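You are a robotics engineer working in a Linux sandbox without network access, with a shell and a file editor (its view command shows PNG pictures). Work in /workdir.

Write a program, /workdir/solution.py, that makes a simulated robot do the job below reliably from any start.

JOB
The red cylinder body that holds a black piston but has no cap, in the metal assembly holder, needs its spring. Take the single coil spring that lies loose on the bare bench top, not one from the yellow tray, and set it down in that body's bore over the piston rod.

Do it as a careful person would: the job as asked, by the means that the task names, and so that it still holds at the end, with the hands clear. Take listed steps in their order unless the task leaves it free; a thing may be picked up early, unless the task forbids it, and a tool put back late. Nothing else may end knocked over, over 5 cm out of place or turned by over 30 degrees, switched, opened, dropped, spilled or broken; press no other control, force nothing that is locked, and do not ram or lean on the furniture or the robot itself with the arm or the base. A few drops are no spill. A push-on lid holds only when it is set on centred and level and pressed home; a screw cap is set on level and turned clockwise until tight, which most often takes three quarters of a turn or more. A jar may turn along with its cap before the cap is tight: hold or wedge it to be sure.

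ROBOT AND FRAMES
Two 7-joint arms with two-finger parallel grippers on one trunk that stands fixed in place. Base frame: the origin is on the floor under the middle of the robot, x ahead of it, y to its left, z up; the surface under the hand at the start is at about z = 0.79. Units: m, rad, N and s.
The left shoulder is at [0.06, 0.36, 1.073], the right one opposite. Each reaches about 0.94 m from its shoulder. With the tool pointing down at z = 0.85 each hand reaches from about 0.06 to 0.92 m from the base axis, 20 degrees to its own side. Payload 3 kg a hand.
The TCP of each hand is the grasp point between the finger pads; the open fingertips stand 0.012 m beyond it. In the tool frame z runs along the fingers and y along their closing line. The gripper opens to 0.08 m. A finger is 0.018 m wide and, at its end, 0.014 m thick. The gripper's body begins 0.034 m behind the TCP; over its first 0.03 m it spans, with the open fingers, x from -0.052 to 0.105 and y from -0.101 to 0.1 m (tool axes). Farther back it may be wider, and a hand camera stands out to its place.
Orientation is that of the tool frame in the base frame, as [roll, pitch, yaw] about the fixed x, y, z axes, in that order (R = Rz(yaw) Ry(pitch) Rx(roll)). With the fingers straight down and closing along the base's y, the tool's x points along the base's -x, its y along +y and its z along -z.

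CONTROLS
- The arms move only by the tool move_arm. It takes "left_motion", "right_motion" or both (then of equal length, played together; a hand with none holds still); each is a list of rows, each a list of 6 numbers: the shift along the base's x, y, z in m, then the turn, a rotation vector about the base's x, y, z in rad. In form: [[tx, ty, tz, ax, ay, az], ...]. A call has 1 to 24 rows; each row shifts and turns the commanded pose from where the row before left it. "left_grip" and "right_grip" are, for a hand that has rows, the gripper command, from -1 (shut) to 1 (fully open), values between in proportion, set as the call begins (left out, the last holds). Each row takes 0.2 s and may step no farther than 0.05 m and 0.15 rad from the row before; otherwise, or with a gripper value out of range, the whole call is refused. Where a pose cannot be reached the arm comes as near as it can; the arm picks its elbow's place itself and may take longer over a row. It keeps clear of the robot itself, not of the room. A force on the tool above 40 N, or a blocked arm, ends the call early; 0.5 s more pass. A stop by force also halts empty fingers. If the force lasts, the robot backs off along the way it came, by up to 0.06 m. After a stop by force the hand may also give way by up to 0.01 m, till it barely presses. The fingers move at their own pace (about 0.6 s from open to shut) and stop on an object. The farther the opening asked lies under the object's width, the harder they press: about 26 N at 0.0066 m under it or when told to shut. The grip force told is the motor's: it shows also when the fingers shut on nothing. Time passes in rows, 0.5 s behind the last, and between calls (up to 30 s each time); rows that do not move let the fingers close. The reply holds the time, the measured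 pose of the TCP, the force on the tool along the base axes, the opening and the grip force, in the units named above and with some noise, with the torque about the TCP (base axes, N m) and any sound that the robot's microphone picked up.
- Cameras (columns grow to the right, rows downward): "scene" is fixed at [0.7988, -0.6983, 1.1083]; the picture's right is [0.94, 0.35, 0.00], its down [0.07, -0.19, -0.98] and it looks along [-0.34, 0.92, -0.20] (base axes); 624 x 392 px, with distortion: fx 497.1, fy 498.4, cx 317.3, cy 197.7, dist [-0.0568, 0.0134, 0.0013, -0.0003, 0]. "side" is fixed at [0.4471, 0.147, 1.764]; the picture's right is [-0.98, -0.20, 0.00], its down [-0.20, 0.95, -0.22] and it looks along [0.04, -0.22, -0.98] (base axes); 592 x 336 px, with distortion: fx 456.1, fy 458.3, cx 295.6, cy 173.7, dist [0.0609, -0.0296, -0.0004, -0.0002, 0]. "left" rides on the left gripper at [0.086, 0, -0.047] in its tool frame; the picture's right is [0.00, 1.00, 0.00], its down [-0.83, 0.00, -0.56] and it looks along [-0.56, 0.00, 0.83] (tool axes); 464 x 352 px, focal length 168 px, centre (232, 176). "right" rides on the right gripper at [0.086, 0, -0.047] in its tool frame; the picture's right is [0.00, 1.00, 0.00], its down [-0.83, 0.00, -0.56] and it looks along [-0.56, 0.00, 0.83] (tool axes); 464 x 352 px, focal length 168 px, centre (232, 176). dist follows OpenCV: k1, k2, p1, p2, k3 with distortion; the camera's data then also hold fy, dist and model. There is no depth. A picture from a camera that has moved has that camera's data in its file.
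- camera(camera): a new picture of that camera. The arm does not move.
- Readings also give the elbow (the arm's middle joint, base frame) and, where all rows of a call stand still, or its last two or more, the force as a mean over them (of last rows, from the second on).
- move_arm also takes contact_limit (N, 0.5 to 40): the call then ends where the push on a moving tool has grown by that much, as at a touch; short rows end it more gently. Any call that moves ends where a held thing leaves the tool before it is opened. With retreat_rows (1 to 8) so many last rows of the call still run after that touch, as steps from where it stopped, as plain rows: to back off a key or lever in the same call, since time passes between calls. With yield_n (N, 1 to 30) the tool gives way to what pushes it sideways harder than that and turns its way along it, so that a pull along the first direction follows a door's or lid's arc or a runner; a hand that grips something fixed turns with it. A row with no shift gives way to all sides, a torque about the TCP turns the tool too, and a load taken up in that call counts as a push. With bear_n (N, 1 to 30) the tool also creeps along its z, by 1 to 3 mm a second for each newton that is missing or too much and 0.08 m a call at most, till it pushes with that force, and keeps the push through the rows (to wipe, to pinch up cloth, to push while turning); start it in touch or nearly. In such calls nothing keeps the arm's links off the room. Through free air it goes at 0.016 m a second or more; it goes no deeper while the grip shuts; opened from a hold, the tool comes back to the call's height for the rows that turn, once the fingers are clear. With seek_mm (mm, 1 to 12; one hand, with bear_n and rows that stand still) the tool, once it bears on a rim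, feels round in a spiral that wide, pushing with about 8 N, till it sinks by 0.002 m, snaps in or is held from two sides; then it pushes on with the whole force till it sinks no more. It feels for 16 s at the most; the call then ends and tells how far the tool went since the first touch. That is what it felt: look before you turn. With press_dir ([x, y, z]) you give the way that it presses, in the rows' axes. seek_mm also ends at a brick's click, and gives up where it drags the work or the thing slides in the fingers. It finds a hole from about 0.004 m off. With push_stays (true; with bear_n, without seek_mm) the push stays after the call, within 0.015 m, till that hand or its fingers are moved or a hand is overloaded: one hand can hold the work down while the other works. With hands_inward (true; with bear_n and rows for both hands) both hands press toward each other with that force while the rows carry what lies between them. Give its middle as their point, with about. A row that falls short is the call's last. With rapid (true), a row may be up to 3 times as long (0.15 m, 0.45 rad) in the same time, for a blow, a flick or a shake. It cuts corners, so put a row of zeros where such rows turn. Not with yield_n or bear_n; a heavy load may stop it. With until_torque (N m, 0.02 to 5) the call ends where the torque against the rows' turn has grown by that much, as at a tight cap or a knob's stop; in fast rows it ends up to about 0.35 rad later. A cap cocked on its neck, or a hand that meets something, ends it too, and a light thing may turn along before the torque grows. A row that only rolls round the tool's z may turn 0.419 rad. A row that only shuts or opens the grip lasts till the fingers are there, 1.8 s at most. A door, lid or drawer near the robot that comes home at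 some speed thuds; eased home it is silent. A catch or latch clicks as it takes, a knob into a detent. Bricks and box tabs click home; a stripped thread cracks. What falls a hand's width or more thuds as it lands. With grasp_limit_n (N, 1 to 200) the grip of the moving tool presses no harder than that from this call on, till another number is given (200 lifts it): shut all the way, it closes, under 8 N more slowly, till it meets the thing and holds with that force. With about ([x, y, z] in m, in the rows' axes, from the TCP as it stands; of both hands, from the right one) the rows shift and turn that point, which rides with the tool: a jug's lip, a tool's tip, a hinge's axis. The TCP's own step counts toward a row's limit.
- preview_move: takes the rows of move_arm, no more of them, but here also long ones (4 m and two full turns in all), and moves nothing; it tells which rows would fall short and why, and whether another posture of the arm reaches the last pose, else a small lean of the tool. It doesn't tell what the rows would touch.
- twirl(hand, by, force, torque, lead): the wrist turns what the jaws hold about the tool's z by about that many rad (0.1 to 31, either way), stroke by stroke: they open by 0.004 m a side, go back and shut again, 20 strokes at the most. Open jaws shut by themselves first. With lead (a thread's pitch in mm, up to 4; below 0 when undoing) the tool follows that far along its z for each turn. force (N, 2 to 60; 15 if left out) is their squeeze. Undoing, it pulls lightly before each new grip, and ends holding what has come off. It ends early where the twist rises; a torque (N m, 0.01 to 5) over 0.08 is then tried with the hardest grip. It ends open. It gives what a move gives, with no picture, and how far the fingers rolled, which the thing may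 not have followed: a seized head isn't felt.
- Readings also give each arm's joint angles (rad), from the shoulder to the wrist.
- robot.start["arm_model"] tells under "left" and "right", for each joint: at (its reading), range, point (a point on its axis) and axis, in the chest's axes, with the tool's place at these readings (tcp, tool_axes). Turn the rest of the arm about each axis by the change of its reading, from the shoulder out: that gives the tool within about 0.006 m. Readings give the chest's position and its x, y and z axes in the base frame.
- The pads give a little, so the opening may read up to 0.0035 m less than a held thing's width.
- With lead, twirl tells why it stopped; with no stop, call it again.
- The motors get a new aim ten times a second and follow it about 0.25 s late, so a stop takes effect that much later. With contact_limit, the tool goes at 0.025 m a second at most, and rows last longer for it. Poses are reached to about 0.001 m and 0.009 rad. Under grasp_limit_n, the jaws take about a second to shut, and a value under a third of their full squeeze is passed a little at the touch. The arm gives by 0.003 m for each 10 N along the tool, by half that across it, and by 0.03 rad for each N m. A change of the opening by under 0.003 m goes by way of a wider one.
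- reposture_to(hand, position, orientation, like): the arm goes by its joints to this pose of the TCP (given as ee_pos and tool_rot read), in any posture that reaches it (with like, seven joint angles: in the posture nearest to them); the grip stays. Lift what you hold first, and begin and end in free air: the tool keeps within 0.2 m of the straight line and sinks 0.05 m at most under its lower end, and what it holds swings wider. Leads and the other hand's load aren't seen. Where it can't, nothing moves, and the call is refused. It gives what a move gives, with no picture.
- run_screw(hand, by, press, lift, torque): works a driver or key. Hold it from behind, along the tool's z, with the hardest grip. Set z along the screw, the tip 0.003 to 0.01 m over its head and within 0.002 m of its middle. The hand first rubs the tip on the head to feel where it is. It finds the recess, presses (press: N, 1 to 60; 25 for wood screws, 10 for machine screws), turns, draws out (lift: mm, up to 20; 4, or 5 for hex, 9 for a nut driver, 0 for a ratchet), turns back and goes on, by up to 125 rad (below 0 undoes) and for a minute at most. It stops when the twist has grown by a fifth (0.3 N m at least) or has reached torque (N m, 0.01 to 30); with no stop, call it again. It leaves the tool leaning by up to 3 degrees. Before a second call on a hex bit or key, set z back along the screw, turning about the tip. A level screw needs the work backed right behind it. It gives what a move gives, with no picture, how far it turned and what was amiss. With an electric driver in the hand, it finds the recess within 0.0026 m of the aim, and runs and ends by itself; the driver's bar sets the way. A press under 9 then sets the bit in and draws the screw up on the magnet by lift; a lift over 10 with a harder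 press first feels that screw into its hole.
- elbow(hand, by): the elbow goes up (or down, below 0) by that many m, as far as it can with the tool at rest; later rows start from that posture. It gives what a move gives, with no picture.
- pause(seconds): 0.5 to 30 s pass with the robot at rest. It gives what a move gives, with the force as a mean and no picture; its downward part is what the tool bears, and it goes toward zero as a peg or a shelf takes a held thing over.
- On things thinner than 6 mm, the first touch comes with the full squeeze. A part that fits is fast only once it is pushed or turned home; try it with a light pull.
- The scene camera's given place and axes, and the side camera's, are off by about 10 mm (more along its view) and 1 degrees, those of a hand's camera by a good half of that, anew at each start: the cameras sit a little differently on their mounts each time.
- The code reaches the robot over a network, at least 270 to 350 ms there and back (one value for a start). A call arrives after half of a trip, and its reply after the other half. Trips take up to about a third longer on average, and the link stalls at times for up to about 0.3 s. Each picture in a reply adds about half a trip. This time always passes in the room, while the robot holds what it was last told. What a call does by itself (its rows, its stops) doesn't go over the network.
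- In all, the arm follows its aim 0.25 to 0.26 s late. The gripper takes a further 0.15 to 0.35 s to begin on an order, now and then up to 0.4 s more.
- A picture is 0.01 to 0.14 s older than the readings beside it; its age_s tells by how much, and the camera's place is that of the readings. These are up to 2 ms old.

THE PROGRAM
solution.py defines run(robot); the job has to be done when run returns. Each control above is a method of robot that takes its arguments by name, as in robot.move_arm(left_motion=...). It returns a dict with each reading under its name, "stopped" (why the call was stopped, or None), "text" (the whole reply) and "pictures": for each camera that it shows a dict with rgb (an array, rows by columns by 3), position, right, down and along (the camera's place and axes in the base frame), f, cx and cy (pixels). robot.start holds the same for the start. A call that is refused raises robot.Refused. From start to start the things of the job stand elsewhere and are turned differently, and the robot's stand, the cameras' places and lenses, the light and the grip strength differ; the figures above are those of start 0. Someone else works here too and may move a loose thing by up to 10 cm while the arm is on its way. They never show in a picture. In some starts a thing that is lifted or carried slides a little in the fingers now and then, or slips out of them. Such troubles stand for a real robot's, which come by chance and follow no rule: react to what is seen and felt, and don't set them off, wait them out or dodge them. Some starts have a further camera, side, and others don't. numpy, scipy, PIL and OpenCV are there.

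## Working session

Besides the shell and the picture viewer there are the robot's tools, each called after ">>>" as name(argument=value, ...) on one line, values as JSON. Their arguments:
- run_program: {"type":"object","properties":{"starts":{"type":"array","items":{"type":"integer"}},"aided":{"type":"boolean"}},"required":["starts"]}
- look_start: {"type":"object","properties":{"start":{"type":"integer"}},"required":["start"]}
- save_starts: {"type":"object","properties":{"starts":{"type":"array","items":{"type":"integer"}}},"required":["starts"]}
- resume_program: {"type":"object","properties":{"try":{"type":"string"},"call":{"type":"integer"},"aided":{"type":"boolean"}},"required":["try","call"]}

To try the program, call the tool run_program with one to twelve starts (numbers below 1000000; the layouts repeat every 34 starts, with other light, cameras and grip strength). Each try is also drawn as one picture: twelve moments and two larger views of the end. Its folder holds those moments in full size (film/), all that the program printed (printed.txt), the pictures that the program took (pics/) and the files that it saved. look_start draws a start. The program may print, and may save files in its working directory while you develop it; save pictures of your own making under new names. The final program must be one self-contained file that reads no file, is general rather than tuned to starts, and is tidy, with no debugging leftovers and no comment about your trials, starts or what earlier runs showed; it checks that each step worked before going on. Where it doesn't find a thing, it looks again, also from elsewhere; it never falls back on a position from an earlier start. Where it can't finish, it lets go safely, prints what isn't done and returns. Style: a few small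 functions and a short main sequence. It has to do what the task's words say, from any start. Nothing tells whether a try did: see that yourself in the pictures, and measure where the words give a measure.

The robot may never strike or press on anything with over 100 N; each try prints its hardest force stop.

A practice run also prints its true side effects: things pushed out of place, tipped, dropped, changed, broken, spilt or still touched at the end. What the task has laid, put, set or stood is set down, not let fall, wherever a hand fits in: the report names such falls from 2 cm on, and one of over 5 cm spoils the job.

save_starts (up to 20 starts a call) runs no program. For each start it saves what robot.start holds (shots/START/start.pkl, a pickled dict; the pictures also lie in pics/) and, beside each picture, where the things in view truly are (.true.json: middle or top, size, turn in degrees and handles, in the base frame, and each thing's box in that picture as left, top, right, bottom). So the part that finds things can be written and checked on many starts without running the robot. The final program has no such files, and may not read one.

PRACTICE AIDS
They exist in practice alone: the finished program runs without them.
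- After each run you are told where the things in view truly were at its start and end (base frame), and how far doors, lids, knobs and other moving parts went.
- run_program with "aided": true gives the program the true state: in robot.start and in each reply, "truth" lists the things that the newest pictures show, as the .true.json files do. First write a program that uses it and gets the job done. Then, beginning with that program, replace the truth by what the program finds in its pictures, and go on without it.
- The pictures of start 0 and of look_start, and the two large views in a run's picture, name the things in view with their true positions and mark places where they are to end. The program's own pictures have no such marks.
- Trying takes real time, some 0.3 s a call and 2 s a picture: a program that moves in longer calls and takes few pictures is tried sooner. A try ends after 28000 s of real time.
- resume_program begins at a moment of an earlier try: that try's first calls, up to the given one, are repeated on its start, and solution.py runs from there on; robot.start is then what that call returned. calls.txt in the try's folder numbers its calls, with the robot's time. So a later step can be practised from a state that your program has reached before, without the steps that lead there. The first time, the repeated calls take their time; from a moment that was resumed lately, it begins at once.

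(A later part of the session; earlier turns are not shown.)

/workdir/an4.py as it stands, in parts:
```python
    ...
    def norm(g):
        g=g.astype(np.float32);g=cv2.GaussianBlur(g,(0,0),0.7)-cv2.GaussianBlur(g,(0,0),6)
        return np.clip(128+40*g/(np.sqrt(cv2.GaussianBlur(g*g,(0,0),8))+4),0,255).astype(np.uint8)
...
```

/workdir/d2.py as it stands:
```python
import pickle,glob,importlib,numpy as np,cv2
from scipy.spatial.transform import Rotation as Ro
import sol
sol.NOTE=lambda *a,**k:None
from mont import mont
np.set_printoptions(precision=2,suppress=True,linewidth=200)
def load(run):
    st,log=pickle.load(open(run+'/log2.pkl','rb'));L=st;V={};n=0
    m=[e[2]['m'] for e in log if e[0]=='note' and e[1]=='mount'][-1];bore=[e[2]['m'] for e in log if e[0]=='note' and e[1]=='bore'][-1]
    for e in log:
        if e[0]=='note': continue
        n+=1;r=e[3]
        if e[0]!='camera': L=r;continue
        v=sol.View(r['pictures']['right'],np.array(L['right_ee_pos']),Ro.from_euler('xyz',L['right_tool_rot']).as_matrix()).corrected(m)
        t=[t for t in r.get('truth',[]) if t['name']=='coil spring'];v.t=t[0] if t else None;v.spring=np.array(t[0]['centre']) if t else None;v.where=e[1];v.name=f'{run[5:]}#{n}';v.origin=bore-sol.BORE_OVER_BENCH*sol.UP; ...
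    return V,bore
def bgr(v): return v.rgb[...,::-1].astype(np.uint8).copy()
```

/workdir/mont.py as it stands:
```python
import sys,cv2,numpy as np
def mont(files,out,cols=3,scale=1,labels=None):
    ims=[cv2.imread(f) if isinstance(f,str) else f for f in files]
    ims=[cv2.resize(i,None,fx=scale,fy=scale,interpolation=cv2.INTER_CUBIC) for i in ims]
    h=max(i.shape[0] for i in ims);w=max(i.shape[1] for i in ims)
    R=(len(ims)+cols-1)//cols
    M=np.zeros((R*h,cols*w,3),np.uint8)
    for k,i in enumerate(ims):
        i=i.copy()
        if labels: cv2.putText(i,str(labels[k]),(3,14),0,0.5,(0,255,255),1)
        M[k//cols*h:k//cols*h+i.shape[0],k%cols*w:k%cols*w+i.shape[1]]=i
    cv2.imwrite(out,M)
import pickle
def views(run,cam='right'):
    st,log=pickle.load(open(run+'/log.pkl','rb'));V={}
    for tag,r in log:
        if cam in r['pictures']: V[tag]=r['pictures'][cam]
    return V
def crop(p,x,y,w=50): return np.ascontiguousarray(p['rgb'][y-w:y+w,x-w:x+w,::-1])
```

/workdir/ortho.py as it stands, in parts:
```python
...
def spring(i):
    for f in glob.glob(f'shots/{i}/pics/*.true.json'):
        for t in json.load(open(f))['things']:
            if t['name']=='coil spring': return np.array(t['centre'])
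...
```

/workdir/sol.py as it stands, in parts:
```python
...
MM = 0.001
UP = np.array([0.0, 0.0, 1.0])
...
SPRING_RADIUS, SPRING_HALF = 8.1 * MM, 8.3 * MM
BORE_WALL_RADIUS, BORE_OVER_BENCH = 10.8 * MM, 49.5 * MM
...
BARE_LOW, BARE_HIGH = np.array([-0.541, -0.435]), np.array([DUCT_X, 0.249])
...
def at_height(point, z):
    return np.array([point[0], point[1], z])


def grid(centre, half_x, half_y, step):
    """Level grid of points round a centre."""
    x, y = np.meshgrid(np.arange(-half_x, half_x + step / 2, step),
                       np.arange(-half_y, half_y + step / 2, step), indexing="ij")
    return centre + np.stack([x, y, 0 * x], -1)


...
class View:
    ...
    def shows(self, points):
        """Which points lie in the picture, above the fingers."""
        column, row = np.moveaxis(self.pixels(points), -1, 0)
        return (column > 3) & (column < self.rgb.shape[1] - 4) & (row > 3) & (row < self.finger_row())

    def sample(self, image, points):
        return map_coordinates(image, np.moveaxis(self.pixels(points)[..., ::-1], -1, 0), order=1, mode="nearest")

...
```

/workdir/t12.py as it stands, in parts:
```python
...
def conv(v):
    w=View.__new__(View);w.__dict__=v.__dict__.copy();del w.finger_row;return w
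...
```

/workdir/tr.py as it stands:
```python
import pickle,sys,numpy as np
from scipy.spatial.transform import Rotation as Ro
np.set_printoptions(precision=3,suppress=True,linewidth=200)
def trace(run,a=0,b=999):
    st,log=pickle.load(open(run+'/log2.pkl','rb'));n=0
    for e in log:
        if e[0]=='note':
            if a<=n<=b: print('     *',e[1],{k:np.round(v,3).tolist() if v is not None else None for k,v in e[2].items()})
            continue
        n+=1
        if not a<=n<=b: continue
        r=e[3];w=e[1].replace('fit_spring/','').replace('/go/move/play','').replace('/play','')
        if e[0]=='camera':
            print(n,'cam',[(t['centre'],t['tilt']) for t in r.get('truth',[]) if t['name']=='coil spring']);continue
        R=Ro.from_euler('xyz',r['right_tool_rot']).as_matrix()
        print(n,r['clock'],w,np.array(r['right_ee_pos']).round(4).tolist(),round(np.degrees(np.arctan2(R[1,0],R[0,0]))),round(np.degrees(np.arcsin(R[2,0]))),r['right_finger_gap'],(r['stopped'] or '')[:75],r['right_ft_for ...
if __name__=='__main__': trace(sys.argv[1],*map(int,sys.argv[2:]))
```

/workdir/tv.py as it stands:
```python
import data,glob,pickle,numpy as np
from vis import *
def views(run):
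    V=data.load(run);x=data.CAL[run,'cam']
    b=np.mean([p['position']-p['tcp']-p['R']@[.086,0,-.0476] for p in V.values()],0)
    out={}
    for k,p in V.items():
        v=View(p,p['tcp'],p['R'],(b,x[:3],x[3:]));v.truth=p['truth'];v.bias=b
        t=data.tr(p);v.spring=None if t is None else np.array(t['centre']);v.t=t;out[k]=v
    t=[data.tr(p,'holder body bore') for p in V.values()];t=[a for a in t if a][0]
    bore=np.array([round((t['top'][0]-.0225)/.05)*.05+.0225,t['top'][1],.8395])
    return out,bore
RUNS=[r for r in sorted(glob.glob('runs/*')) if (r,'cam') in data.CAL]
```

>>> run_program(starts=[21,3,11,25], aided=true)

```text
start 21: the program ran to its end; ended at 90 s after 61 calls; force stops 0; side effects: none; picture: runs/010_start21/film.png
truly, at the start (base frame, m): coil spring middle [0.289, 0.033, 0.798], turned -70.0 degrees; holder body bore top [0.822, -0.045, 0.82], turned -90.0 degrees; wide-bore cylinder body middle [0.681, 0.318, 0.972], turned 10.0 degrees; workpiece pallet middle [0.735, 0.35, 0.947], turned -90.0 degrees; fallen cylinder cap middle [0.716, -0.112, 0.795], turned -70.0 degrees; wide-bore cylinder body middle [0.822, -0.045, 0.829], turned -75.0 degrees; wide piston middle [0.822, -0.045, 0.831], turned -90.0 degrees; spring shuttle middle [0.855, -0.264, 0.81], slid to 0.0 (shut 0.0, open 0.069)
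truly, at the end (base frame, m): coil spring middle [0.536, -0.117, 0.798], turned -13.0 degrees; holder body bore top [0.822, -0.045, 0.82], turned -90.0 degrees; fallen cylinder cap middle [0.716, -0.112, 0.795], turned -70.0 degrees; wide-bore cylinder body middle [0.822, -0.045, 0.829], turned -75.0 degrees; wide piston middle [0.822, -0.045, 0.831], turned -90.0 degrees; spring shuttle middle [0.855, -0.264, 0.81], slid to 0.0 (shut 0.0, open 0.069); cap feed button middle [0.59, -0.545, 0.84], slid to -0.0 (shut 0.0, open 0.004); belt switch middle [0.653, -0.545, 0.849], turned to 0.0 degrees (shut -50.0, open 50.0); wide-bore cylinder body middle [0.681, 0.318, 0.972], turned 10.0 degrees
truly, parts that move: spring shuttle slides from 0 (shut) to 69 (open) mm: 0 at the start, 0 to 0 on the way, 0 at the end; right clamp knob turns from 0 (shut) to 90 (open) degrees: 0 at the start, 0 to 0 on the way, 0 at the end; left clamp knob turns from 0 (shut) to 90 (open) degrees: 0 at the start, 0 to 0 on the way, 0 at the end; cap pusher slides from 0 (shut) to 70 (open) mm: 0 at the start, 0 to 0 on the way, 0 at the end; cap feed button slides from 0 (shut) to 4 (open) mm: -0 at the start, -0 to -0 on the way, -0 at the end; belt switch turns from -50 (shut) to 50 (open) degrees: 0 at the start, 0 to 0 on the way, 0 at the end
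Not done: the spring is not set in the bore, because the hand did not get where it was sent, or the spring left it on the way

start 3: the program ran to its end; ended at 539 s after 366 calls; force stops 0; side effects: none; picture: runs/010_start3/film.png
truly, at the start (base frame, m): coil spring middle [0.304, -0.266, 0.798], turned -96.0 degrees; holder body bore top [0.772, -0.045, 0.82], turned -90.0 degrees; wide-bore cylinder body middle [0.772, -0.045, 0.829], turned -75.0 degrees; wide piston middle [0.773, -0.045, 0.831], turned -90.0 degrees; fallen cylinder cap middle [0.666, -0.112, 0.795], turned -70.0 degrees; wide-bore cylinder body middle [0.631, 0.318, 0.972], turned 10.0 degrees; workpiece pallet middle [0.684, 0.35, 0.947], turned -90.0 degrees; right clamp knob middle [0.87, 0.192, 0.805], turned to 0.0 degrees (shut 0.0, open 90.0); cap feed button middle [0.54, -0.545, 0.84], slid to -0.0 (shut 0.0, open 0.004); left clamp knob middle [0.863, 0.243, 0.805], turned to 0.0 degrees (shut 0.0, open 90.0); belt switch middle [0.603, -0.545, 0.849], turned to 0.0 degrees (shut -50.0, open 50.0); workpiece pallet middle [0.858, 0.35, 0.947], turned -90.0 degrees; spring shuttle middle [0.805, -0.264, 0.81], slid to 0.0 (shut 0.0, open 0.069); spring feed button middle [0.54, -0.597, 0.84], slid to -0.0 (shut 0.0, open 0.004); air valve middle [0.603, -0.609, 0.849], turned to 90.0 degrees (shut 0.0, open 90.0); test button middle [0.54, -0.649, 0.84], slid to -0.0 (shut 0.0, open 0.004)
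truly, at the end (base frame, m): coil spring middle [0.486, -0.194, 0.799], turned -90.0 degrees; holder body bore top [0.772, -0.045, 0.82], turned -90.0 degrees; fallen cylinder cap middle [0.666, -0.112, 0.795], turned -70.0 degrees; cap feed button middle [0.54, -0.545, 0.84], slid to -0.0 (shut 0.0, open 0.004); belt switch middle [0.603, -0.545, 0.849], turned to 0.0 degrees (shut -50.0, open 50.0); spring shuttle middle [0.805, -0.264, 0.81], slid to 0.0 (shut 0.0, open 0.069); spring feed button middle [0.54, -0.597, 0.84], slid to -0.0 (shut 0.0, open 0.004); wide-bore cylinder body middle [0.772, -0.045, 0.829], turned -75.0 degrees; wide piston middle [0.773, -0.045, 0.831], turned -90.0 degrees; air valve middle [0.603, -0.609, 0.849], turned to 90.0 degrees (shut 0.0, open 90.0); test button middle [0.54, -0.649, 0.84], slid to -0.0 (shut 0.0, open 0.004); wide-bore cylinder body middle [0.631, 0.318, 0.972], turned 10.0 degrees; main switch middle [0.603, -0.673, 0.849], turned to 90.0 degrees (shut 0.0, open 90.0); workpiece pallet middle [0.684, 0.35, 0.947], turned -90.0 degrees
truly, parts that move: right clamp knob turns from 0 (shut) to 90 (open) degrees: 0 at the start, 0 to 0 on the way, 0 at the end; cap feed button slides from 0 (shut) to 4 (open) mm: -0 at the start, -0 to -0 on the way, -0 at the end; left clamp knob turns from 0 (shut) to 90 (open) degrees: 0 at the start, 0 to 0 on the way, 0 at the end; belt switch turns from -50 (shut) to 50 (open) degrees: 0 at the start, 0 to 0 on the way, 0 at the end; spring shuttle slides from 0 (shut) to 69 (open) mm: 0 at the start, 0 to 0 on the way, 0 at the end; spring feed button slides from 0 (shut) to 4 (open) mm: -0 at the start, -0 to -0 on the way, -0 at the end; air valve turns from 0 (shut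) to 90 (open) degrees: 90 at the start, 90 to 90 on the way, 90 at the end; test button slides from 0 (shut) to 4 (open) mm: -0 at the start, -0 to -0 on the way, -0 at the end
Done: the spring sits in the bore, over the piston rod.

start 11: the program ran to its end; ended at 510 s after 351 calls; force stops 0; side effects: none; picture: runs/010_start11/film.png
truly, at the start (base frame, m): coil spring middle [0.468, -0.14, 0.798], turned -33.0 degrees; holder body bore top [0.772, -0.045, 0.82], turned -90.0 degrees; wide-bore cylinder body middle [0.631, 0.318, 0.972], turned 10.0 degrees; belt switch middle [0.603, -0.545, 0.849], turned to 0.0 degrees (shut -50.0, open 50.0); workpiece pallet middle [0.684, 0.35, 0.947], turned -90.0 degrees; cap feed button middle [0.54, -0.545, 0.84], slid to -0.0 (shut 0.0, open 0.004); spring feed button middle [0.54, -0.597, 0.84], slid to -0.0 (shut 0.0, open 0.004); air valve middle [0.603, -0.609, 0.849], turned to 90.0 degrees (shut 0.0, open 90.0); test button middle [0.54, -0.649, 0.84], slid to -0.0 (shut 0.0, open 0.004); main switch middle [0.603, -0.673, 0.849], turned to 90.0 degrees (shut 0.0, open 90.0); spring shuttle middle [0.805, -0.264, 0.81], slid to 0.0 (shut 0.0, open 0.069); reset button middle [0.54, -0.701, 0.84], slid to -0.0 (shut 0.0, open 0.004); tester guard lid middle [0.724, -0.67, 0.849], turned to -0.0 degrees (shut 0.0, open 100.0); fallen cylinder cap middle [0.666, -0.112, 0.795], turned -70.0 degrees; wide-bore cylinder body middle [0.772, -0.045, 0.829], turned -75.0 degrees; wide piston middle [0.773, -0.045, 0.831], turned -90.0 degrees
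truly, at the end (base frame, m): coil spring middle [0.487, -0.195, 0.799], turned -90.0 degrees; holder body bore top [0.772, -0.045, 0.82], turned -90.0 degrees; fallen cylinder cap middle [0.666, -0.112, 0.795], turned -70.0 degrees; spring shuttle middle [0.805, -0.264, 0.81], slid to 0.0 (shut 0.0, open 0.069); wide-bore cylinder body middle [0.772, -0.045, 0.829], turned -75.0 degrees; wide piston middle [0.773, -0.045, 0.831], turned -90.0 degrees; wide-bore cylinder body middle [0.631, 0.318, 0.972], turned 10.0 degrees; workpiece pallet middle [0.684, 0.35, 0.947], turned -90.0 degrees
truly, parts that move: belt switch turns from -50 (shut) to 50 (open) degrees: 0 at the start, 0 to 0 on the way, 0 at the end; cap feed button slides from 0 (shut) to 4 (open) mm: -0 at the start, -0 to -0 on the way, -0 at the end; spring feed button slides from 0 (shut) to 4 (open) mm: -0 at the start, -0 to -0 on the way, -0 at the end; air valve turns from 0 (shut) to 90 (open) degrees: 90 at the start, 90 to 90 on the way, 90 at the end; test button slides from 0 (shut) to 4 (open) mm: -0 at the start, -0 to -0 on the way, -0 at the end; main switch turns from 0 (shut) to 90 (open) degrees: 90 at the start, 90 to 90 on the way, 90 at the end; spring shuttle slides from 0 (shut) to 69 (open) mm: 0 at the start, 0 to 0 on the way, 0 at the end; reset button slides from 0 (shut) to 4 (open) mm: -0 at the start, -0 to -0 on the way, -0 at the end
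Done: the spring sits in the bore, over the piston rod.

start 25: the program ran to its end; ended at 522 s after 372 calls; force stops 0; side effects: none; picture: runs/010_start25/film.png
truly, at the start (base frame, m): coil spring middle [0.559, -0.329, 0.798], turned -112.0 degrees; holder body bore top [0.872, -0.045, 0.82], turned -90.0 degrees; cap feed button middle [0.64, -0.545, 0.84], slid to -0.0 (shut 0.0, open 0.004); spring feed button middle [0.64, -0.597, 0.84], slid to -0.0 (shut 0.0, open 0.004); belt switch middle [0.703, -0.545, 0.849], turned to 0.0 degrees (shut -50.0, open 50.0); test button middle [0.64, -0.649, 0.84], slid to -0.0 (shut 0.0, open 0.004); air valve middle [0.703, -0.609, 0.849], turned to 90.0 degrees (shut 0.0, open 90.0); reset button middle [0.64, -0.701, 0.84], slid to -0.0 (shut 0.0, open 0.004); main switch middle [0.703, -0.673, 0.849], turned to 90.0 degrees (shut 0.0, open 90.0); wide-bore cylinder body middle [0.731, 0.318, 0.972], turned 10.0 degrees
truly, at the end (base frame, m): coil spring middle [0.587, -0.195, 0.799], turned -90.0 degrees; holder body bore top [0.872, -0.045, 0.82], turned -90.0 degrees; fallen cylinder cap middle [0.766, -0.112, 0.795], turned -70.0 degrees; cap feed button middle [0.64, -0.545, 0.84], slid to -0.0 (shut 0.0, open 0.004); belt switch middle [0.703, -0.545, 0.849], turned to 0.0 degrees (shut -50.0, open 50.0); spring shuttle middle [0.905, -0.264, 0.81], slid to 0.0 (shut 0.0, open 0.069); spring feed button middle [0.64, -0.597, 0.84], slid to -0.0 (shut 0.0, open 0.004); wide-bore cylinder body middle [0.872, -0.045, 0.829], turned -75.0 degrees; wide piston middle [0.873, -0.045, 0.831], turned -90.0 degrees; air valve middle [0.703, -0.609, 0.849], turned to 90.0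 degrees (shut 0.0, open 90.0); test button middle [0.64, -0.649, 0.84], slid to -0.0 (shut 0.0, open 0.004); main switch middle [0.703, -0.673, 0.849], turned to 90.0 degrees (shut 0.0, open 90.0)
truly, parts that move: cap feed button slides from 0 (shut) to 4 (open) mm: -0 at the start, -0 to -0 on the way, -0 at the end; spring feed button slides from 0 (shut) to 4 (open) mm: -0 at the start, -0 to -0 on the way, -0 at the end; belt switch turns from -50 (shut) to 50 (open) degrees: 0 at the start, 0 to 0 on the way, 0 at the end; test button slides from 0 (shut) to 4 (open) mm: -0 at the start, -0 to -0 on the way, -0 at the end; air valve turns from 0 (shut) to 90 (open) degrees: 90 at the start, 90 to 90 on the way, 90 at the end; reset button slides from 0 (shut) to 4 (open) mm: -0 at the start, -0 to -0 on the way, -0 at the end; main switch turns from 0 (shut) to 90 (open) degrees: 90 at the start, 90 to 90 on the way, 90 at the end; spring shuttle slides from 0 (shut) to 69 (open) mm: 0 at the start, 0 to 0 on the way, 0 at the end
Done: the spring sits in the bore, over the piston rod.
```

```bash
cd /workdir; python tr.py runs/010_start21 44 | grep -v '\*'; cat > t13.py <<'E'
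from d2 import *
from sol import *
ims=[];lab=[]
for s in (3,11,25,21):
    V,bore=load(f'runs/010_start{s}')
    for n,v in V.items():
        if 'top' in v.where:
            c=at_height(v.place,v.origin[2]+SPRING_HALF)
            pts=grid(c,.025,.025,.00025);P=v.sample(v.grey,pts);P=P-np.median(P)
            ims.append(cv2.cvtColor(np.clip(148+P*200,0,255).astype(np.uint8)[::-1,::-1].copy(),8));lab.append(f'{s}#{n} '+(f"{(v.spring-v.origin)[0]:.3f} {v.t['tilt']}" if v.t and norm(v.spring-c)<.02 else 'none'))
mont(ims,'v/a.png',9,1,lab)
E
python t13.py
```

```text
44 cam [([0.289, 0.033, 0.798], 0)]
45 65.8 top/look_from/travel [0.2539, 0.0868, 0.8345] -60 28 0.0799  
46 cam [([0.289, 0.033, 0.798], 0)]
47 68.8 play [0.2539, 0.0869, 0.8347] -60 28 0.0799  
48 70.0 go/move [0.2542, 0.0856, 0.9156] -60 28 0.0799  
49 cam [([0.289, 0.033, 0.798], 0)]
50 72.8 pick_up/grip [0.2543, 0.0855, 0.9154] -60 28 0.0363  
51 74.2 pick_up/travel [0.292, 0.0347, 0.8503] -60 28 0.0363  
52 cam [([0.289, 0.033, 0.798], 0)]
53 75.9 pick_up/lower [0.2945, 0.0322, 0.8502] -60 28 0.0363  
54 77.3 pick_up/lower [0.2935, 0.0335, 0.8354] -60 28 0.0363  
55 78.6 pick_up/lower [0.2941, 0.0327, 0.8258] -60 28 0.0363  
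56 79.8 pick_up/lower [0.2943, 0.0327, 0.8204] -60 28 0.0363  
57 81.0 pick_up/lower [0.2943, 0.0329, 0.8145] -60 28 0.0363  
58 82.3 pick_up/lower [0.2941, 0.0326, 0.8138] -60 28 0.0363  
59 84.8 pick_up/grip [0.2932, 0.0326, 0.8136] -60 28 0.0164  
60 86.4 put/travel [0.294, 0.0332, 0.9405] -60 28 0.0164  
61 89.5 put/travel [0.5413, -0.1462, 0.9432] 0 28 0.0005 stopped in row 9 (right hand): the held thing left the tool; the commanded  [0.8, -0.7, -0.3]
```

View /workdir/v/a.png

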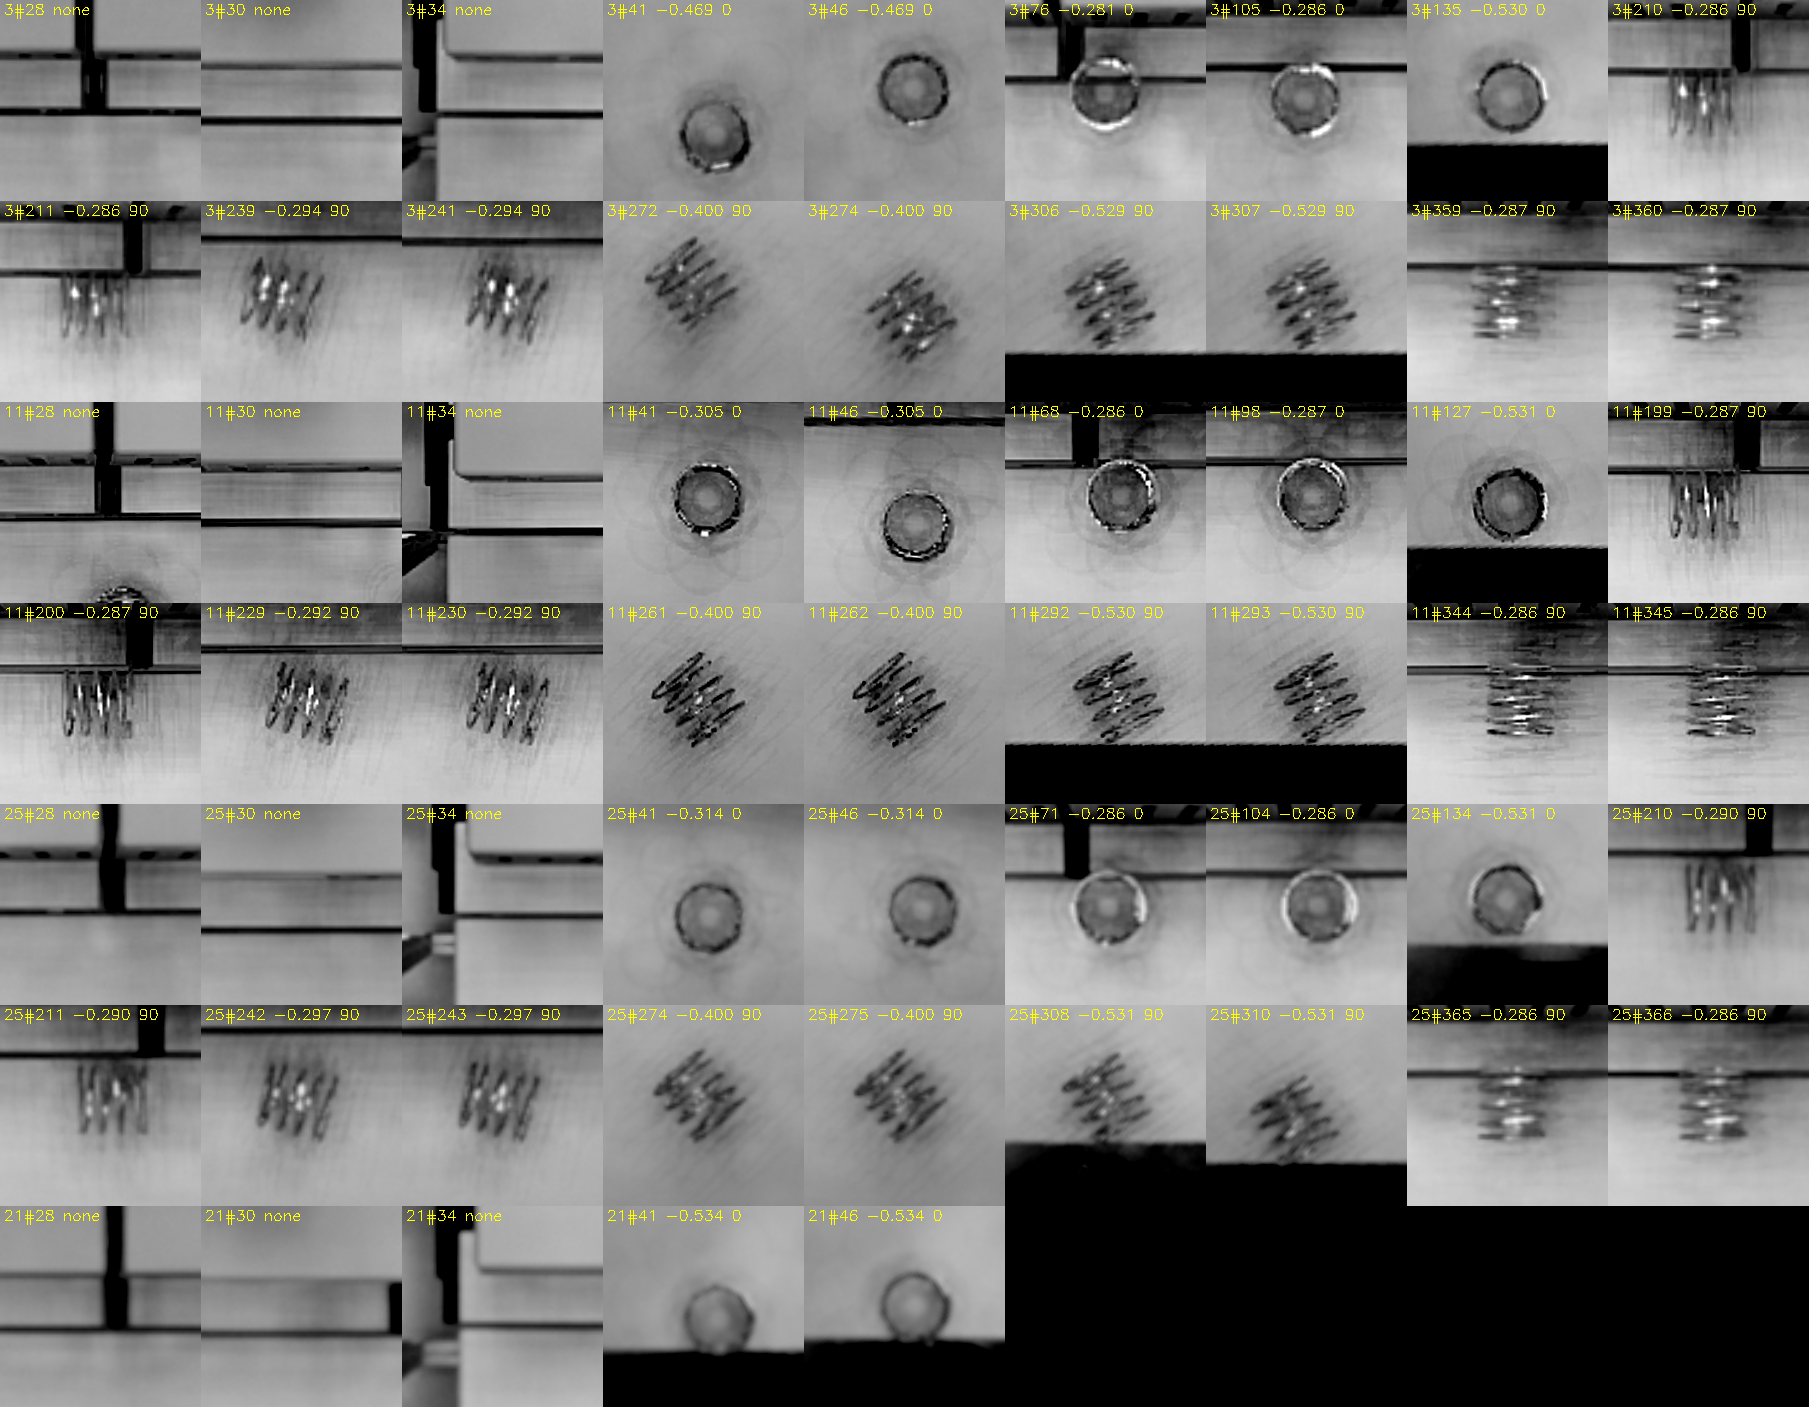

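```bash
cd /workdir; cat > ds.py <<'E'
from d2 import *
import tv
from sol import *
from t12 import conv
def closeups():
    pos=[];neg=[]
    for run in tv.RUNS:
        V,bore=tv.views(run)
        for k,v in V.items():
            if (k[0] in 'uvlm' and k[1]=='1' and len(k)>2 and k[1:]!='18') and v.spring is not None and np.linalg.norm((v.spring-v.place)[:2])<.02:
                w=conv(v);w.name=run[5:]+k;w.origin=bore-BORE_OVER_BENCH*UP;pos.append(w)
    for run in sorted(glob.glob('runs/*/log2.pkl')):
        try: V,bore=load(run[:-9])
        except Exception: continue
        for n,v in V.items():
            if 'top' in v.where or 'inspect' in v.where:
                if v.t and norm((v.spring-v.place)[:2])<.02: pos.append(v)
                elif not v.t or norm((v.spring-v.place)[:2])>.05: neg.append(v)
    return pos,neg
E
cat > t14.py <<'E'
from ds import *
pos,neg=closeups()
def maps(v,c):
    step=.6*MM;pts=grid(c,.045,.045,step);plan=v.sample(v.grey,pts);L=2*round(.022/step)+1
    a,b=plan-median_filter(plan,(1,L)),plan-median_filter(plan,(L,1));res=np.where(abs(a)<abs(b),a,b)
    f=gaussian_filter(plan,.7)-gaussian_filter(plan,2.5);a,b=f-median_filter(f,(1,L)),f-median_filter(f,(L,1));fine=np.minimum(abs(a),abs(b))
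    return pts,res,fine
def feats(M,c):
    pts,res,fine=M;r=norm(pts-c,axis=-1)/MM
    return np.array([-np.median(res[r<8]),np.median(fine[r<9]),np.percentile(fine[r<9],25),np.median(fine[(r>14)&(r<22)])])*100
P=[]
for v in pos:
    c=at_height(v.spring,v.origin[2]+SPRING_HALF);f=feats(maps(v,c),c);P.append(f)
P=np.array(P);print(len(P));print(np.percentile(P,[0,5,50,100],axis=0))
for i in np.argsort(P[:,0])[:5]: print(pos[i].name,P[i])
for i in np.argsort(P[:,1])[:5]: print(pos[i].name,P[i])
for v in neg:
    c=at_height(v.place,v.origin[2]+SPRING_HALF);M=maps(v,c);C=[p for p in grid(c,.024,.024,.003).reshape(-1,3) if ((p-v.origin)[:2]<BARE_HIGH-.006).all() and ((p-v.origin)[:2]>BARE_LOW).all()]
    Fs=np.array([feats(M,p) for p in C]);print(v.name,Fs.max(0),Fs[np.argmax(np.minimum(Fs[:,0]/15,Fs[:,1]/1.5))])
E
python t14.py
```

```text
76
[[ 0.      2.0363  0.7355  0.1719]
 [ 1.3277  2.4251  0.8915  0.2006]
 [11.0228  4.2679  1.9065  0.3636]
 [25.7119  7.0972  3.9091  0.9188]]
009_start21#54 [-0.      2.4607  0.8708  0.2616]
009_start21#56 [-0.      2.3128  0.7355  0.2816]
010_start21#46 [-0.      2.4323  0.873   0.3088]
010_start21#41 [-0.      2.2274  0.8877  0.3085]
009_start21#51 [1.7703 2.4382 0.8928 0.3153]
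008_start21v13 [16.6943  2.0363  0.9841  0.1939]
010_start21#41 [-0.      2.2274  0.8877  0.3085]
009_start21#56 [-0.      2.3128  0.7355  0.2816]
008_start21u11_0 [19.1586  2.4035  1.0338  0.232 ]
010_start21#46 [-0.      2.4323  0.873   0.3088]
009_start21#30 [5.0733 2.1777 0.587  0.2943] [5.0733 1.9124 0.5504 0.2481]
009_start21#32 [5.5738 2.0077 0.5661 0.287 ] [5.5738 1.1484 0.3925 0.2481]
009_start21#35 [1.639  4.3657 0.9632 0.3059] [1.639  1.2752 0.5043 0.2354]
009_start21#38 [5.5656 2.3517 0.7117 0.3243] [5.5656 1.2084 0.4378 0.2408]
009_start21#40 [5.8103 2.2006 0.6307 0.324 ] [5.8103 1.1082 0.4088 0.2438]
010_start11#34 [2.9192 0.761  0.3026 0.5765] [2.9192 0.4341 0.1514 0.3554]
010_start21#28 [9.2891 2.1001 0.6392 0.2421] [9.2891 2.1001 0.6383 0.2087]
010_start21#30 [4.0253 4.7413 1.0901 0.2435] [4.0253 4.7413 1.0901 0.2014]
010_start21#34 [1.5687 0.3347 0.1519 0.2882] [1.5687 0.1767 0.0738 0.155 ]
010_start25#28 [5.9735 1.8266 0.5422 0.3789] [5.9735 1.7043 0.4696 0.315 ]
010_start25#30 [2.7648 1.028  0.4308 0.2838] [2.7648 0.3871 0.1743 0.1783]
010_start25#34 [0.9905 0.601  0.2372 0.3638] [0.9905 0.2052 0.088  0.211 ]
010_start3#28 [2.8679 3.6249 0.9293 0.4356] [2.8679 2.2267 0.6627 0.3187]
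010_start3#30 [2.4051 2.3612 0.4909 0.3735] [2.4051 2.3612 0.4909 0.3019]
010_start3#34 [2.5575 0.4752 0.1841 0.4816] [2.5575 0.2896 0.1065 0.3031]
```

```bash
cd /workdir; cat > t15.py <<'E'
from ds import *
pos,neg=closeups()
def feat(v,pts,sg,eps,kind,step):
    plan=v.sample(v.grey,pts);s=sg*MM/step;k=s*s
    xx,xy,yy=(gaussian_filter(plan,s,order=o)*k for o in ((2,0),(1,1),(0,2)))
    if kind==0: f=np.minimum(abs(xy)/eps,1)
    elif kind==1: f=abs(xy)/np.sqrt(eps**2+.25*(xx**2+yy**2)+xy**2)
    elif kind==2: f=xy**2/(eps**2+.1*(xx**2+yy**2)+xy**2)
    elif kind==3:
        e=gaussian_filter(plan,s,order=(1,0))**2*k+gaussian_filter(plan,s,order=(0,1))**2*k
        f=xy**2/(eps**2+.03*e+xy**2)
    return f
def score(v,c,*a):
    step=.6*MM;pts=grid(c,.04,.04,step);f=feat(v,pts,*a,step);loc=(pts-v.origin)[...,:2]
    d=(norm(grid(0*UP,.0096,.0096,step),axis=-1)<.0095)*1.
    ok=((loc>BARE_LOW)&(loc<BARE_HIGH)).all(-1)
    return pts,cv2.filter2D(f*ok,-1,d/d.sum())
if __name__=='__main__':
 for kind in (0,1,2,3):
  for sg in (.6,.9,1.3):
   for eps in (.004,.008):
    P=[];E=[]
    for v in pos:
        c=at_height(v.spring,v.origin[2]+SPRING_HALF);pts,s=score(v,c,sg,eps,kind);s=s*(norm(pts-c,axis=-1)<.025);P.append(s.max());E.append(norm(pts.reshape(-1,3)[s.argmax()]-c)*1000)
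    N=[]
    for v in neg:
        c=at_height(v.place,v.origin[2]+SPRING_HALF);pts,s=score(v,c,sg,eps,kind);N.append((s*(norm(pts-c,axis=-1)<.025)).max())
    print(kind,sg,eps,'pos',np.percentile(P,[0,10,50]),pos[np.argmin(P)].name,'neg',np.percentile(N,[50,100]),neg[np.argmax(N)].name,'err',np.percentile(E,[50,90,100]))
E
python t15.py
```

```text
0 0.6 0.004 pos [0.7584 0.8064 0.8855] 010_start21#41 neg [0.4429 0.5721] 010_start25#28 err [1.206  2.1541 4.6819]
0 0.6 0.008 pos [0.5975 0.6467 0.7856] 010_start21#41 neg [0.3183 0.4358] 010_start3#28 err [1.2806 1.8868 3.9294]
0 0.9 0.004 pos [0.8431 0.8714 0.9174] 010_start21#41 neg [0.5718 0.6736] 010_start25#28 err [1.6125 2.8702 3.9294]
0 0.9 0.008 pos [0.7147 0.7537 0.8371] 008_start21m13 neg [0.4326 0.5336] 010_start25#28 err [1.6492 2.4413 4.1231]
0 1.3 0.004 pos [0.8614 0.8977 0.9272] 008_start21l13 neg [0.7109 0.7912] 010_start25#28 err [2.3788 3.5589 7.2471]
0 1.3 0.008 pos [0.7188 0.7951 0.8551] 008_start21l13 neg [0.5816 0.6626] 010_start25#28 err [2.2361 3.4322 6.5513]
1 0.6 0.004 pos [0.4168 0.4511 0.5135] 008_start21m13 neg [0.1894 0.2335] 010_start25#28 err [1.8868 3.4581 5.8138]
1 0.6 0.008 pos [0.3669 0.4091 0.4661] 008_start21m13 neg [0.1563 0.1975] 010_start25#28 err [1.456  2.2494 3.2249]
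1 0.9 0.004 pos [0.4162 0.4534 0.5336] 008_start21m13 neg [0.2378 0.2787] 010_start25#28 err [2.8178 4.8826 6.597 ]
1 0.9 0.008 pos [0.3853 0.4305 0.4963] 008_start21m13 neg [0.1951 0.2386] 010_start3#28 err [2.2226 3.5897 5.2154]
1 1.3 0.004 pos [0.4122 0.4485 0.5365] 010_start11#345 neg [0.3045 0.3392] 010_start25#28 err [ 4.3563  6.8508 11.0887]
1 1.3 0.008 pos [0.3896 0.4225 0.5016] 008_start21l13 neg [0.2479 0.2809] 010_start25#28 err [3.2062 4.9436 9.2087]
2 0.6 0.004 pos [0.3341 0.3843 0.4426] 008_start21m13 neg [0.1146 0.1519] 010_start25#28 err [1.6125 2.4413 3.9294]
2 0.6 0.008 pos [0.2545 0.3044 0.3771] 008_start21m13 neg [0.0973 0.1235] 010_start3#28 err [1.4142 2.1816 3.0529]
2 0.9 0.004 pos [0.3462 0.3936 0.4766] 008_start21m13 neg [0.1534 0.1973] 010_start3#28 err [2.2361 3.7253 5.2154]
2 0.9 0.008 pos [0.2895 0.3469 0.4106] 008_start21m13 neg [0.1353 0.1769] 010_start3#28 err [2.01   2.9631 3.9294]
2 1.3 0.004 pos [0.3505 0.3856 0.4799] 010_start11#345 neg [0.201  0.2426] 010_start25#28 err [3.2985 5.463  9.2087]
2 1.3 0.008 pos [0.2865 0.3394 0.425 ] 008_start21l13 neg [0.1785 0.1985] 010_start3#28 err [2.9325 3.9972 6.4405]
3 0.6 0.004 pos [0.3545 0.4127 0.5192] 008_start21m13 neg [0.0922 0.1418] 010_start3#28 err [1.4351 2.2361 2.7203]
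3 0.6 0.008 pos [0.2618 0.3233 0.4407] 008_start21v13 neg [0.0792 0.1203] 010_start3#28 err [1.3474 2.01   2.5612]
3 0.9 0.004 pos [0.4276 0.4906 0.5647] 008_start21m13 neg [0.134  0.1668] 010_start3#28 err [2.01   2.953  5.2154]
3 0.9 0.008 pos [0.3395 0.3934 0.4977] 008_start21m13 neg [0.1178 0.1486] 010_start3#28 err [1.6492 2.5013 4.1231]
3 1.3 0.004 pos [0.4288 0.5033 0.574 ] 008_start21l13 neg [0.2107 0.2506] 010_start25#28 err [2.6077 3.821  6.4031]
3 1.3 0.008 pos [0.3368 0.4291 0.5069] 008_start21l13 neg [0.1849 0.2248] 010_start21#30 err [2.3788 3.5093 4.5122]
```

```bash
cd /workdir; cat > t16.py <<'E'
from ds import *
import ds
def fars():
    out=[]
    for run in tv.RUNS:
        V,bore=tv.views(run)
        for k in ('c4','c6','sv','svl','h94'):
            v=V.get(k)
            if v is None or v.spring is None or v.spring[2]>.805 or not v.shows(v.spring): continue
            w=conv(v);w.name=run[5:]+k;w.origin=bore-BORE_OVER_BENCH*UP;out.append(w)
    for run in sorted(glob.glob('runs/*/log2.pkl')):
        try: V,bore=load(run[:-9])
        except Exception: continue
        out+=[v for v in V.values() if ('survey' in v.where or v.where.endswith('find_spring/look_from/look')) and v.t and v.spring[2]<.805 and v.shows(v.spring)]
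    return out
def sc(v,sg,eps,g,R,step=.001):
    middle = v.origin + [*(BARE_LOW + BARE_HIGH) / 2, SPRING_HALF];pts=grid(middle, *(BARE_HIGH - BARE_LOW) / 2 + 0.02, step)
    plan=v.sample(v.grey,pts);s=sg*MM/step
    xy,x,y=(gaussian_filter(plan,s,order=o)*s**sum(o) for o in ((1,1),(1,0),(0,1)))
    f=xy**2/(eps**2+g*(x*x+y*y)+xy**2);loc=(pts-v.origin)[...,:2];ok=((loc>BARE_LOW)&(loc<BARE_HIGH)).all(-1)&v.shows(pts)
    f=(f-np.median(f[ok]))*ok
    d=(norm(grid(0*UP,.012,.012,step),axis=-1)<R)*1.
    S=cv2.filter2D(f,-1,d/d.sum());e=norm((pts-v.spring)[...,:2],axis=-1)
    i=np.argmax(S*(e<.02));j=np.argmax(S*(e>.025));return S.flat[i],S.flat[j],e.flat[i]*1000
if __name__=='__main__':
  Fv=fars();print(len(Fv))
  for sg in (.9,1.3,1.8):
    for eps in (.004,.008):
      for g in (.03,):
        r=np.array([sc(v,sg,eps,g,.0095) for v in Fv]);q=r[:,0]/r[:,1]
        print(sg,eps,g,'pos',np.percentile(r[:,0],[0,10,50]),'neg',np.percentile(r[:,1],[50,90,100]),'ratio',np.percentile(q,[0,10,50]),Fv[q.argmin()].name,'err',np.percentile(r[:,2],[50,90,100]))
E
python t16.py
```

```text
68
0.9 0.004 0.03 pos [0.2652 0.3562 0.5434] neg [0.1965 0.2672 0.3589] ratio [1.5947 1.9189 2.5937] 009_start21#48 err [3.238  5.6056 9.0008]
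0.9 0.008 0.03 pos [0.1689 0.2468 0.4885] neg [0.1718 0.2469 0.3145] ratio [1.2484 1.5694 2.5426] 009_start21#48 err [2.67   5.5099 8.5802]
1.3 0.004 0.03 pos [0.3693 0.4567 0.5681] neg [0.2504 0.2979 0.4078] ratio [1.5019 1.7211 2.2126] 009_start21#48 err [3.3523 5.4935 7.4667]
1.3 0.008 0.03 pos [0.2712 0.3627 0.5209] neg [0.2378 0.285  0.3824] ratio [1.3014 1.5594 2.0754] 009_start21#48 err [2.9832 5.0395 8.5802]
1.8 0.004 0.03 pos [0.3781 0.483  0.5686] neg [0.3309 0.3666 0.448 ] ratio [1.2552 1.4484 1.7795] 009_start21#48 err [3.8271 6.5909 9.4634]
1.8 0.008 0.03 pos [0.2965 0.436  0.528 ] neg [0.3222 0.3583 0.4422] ratio [1.0151 1.2698 1.6651] 008_start25svl err [3.7274 6.386  9.4634]
```

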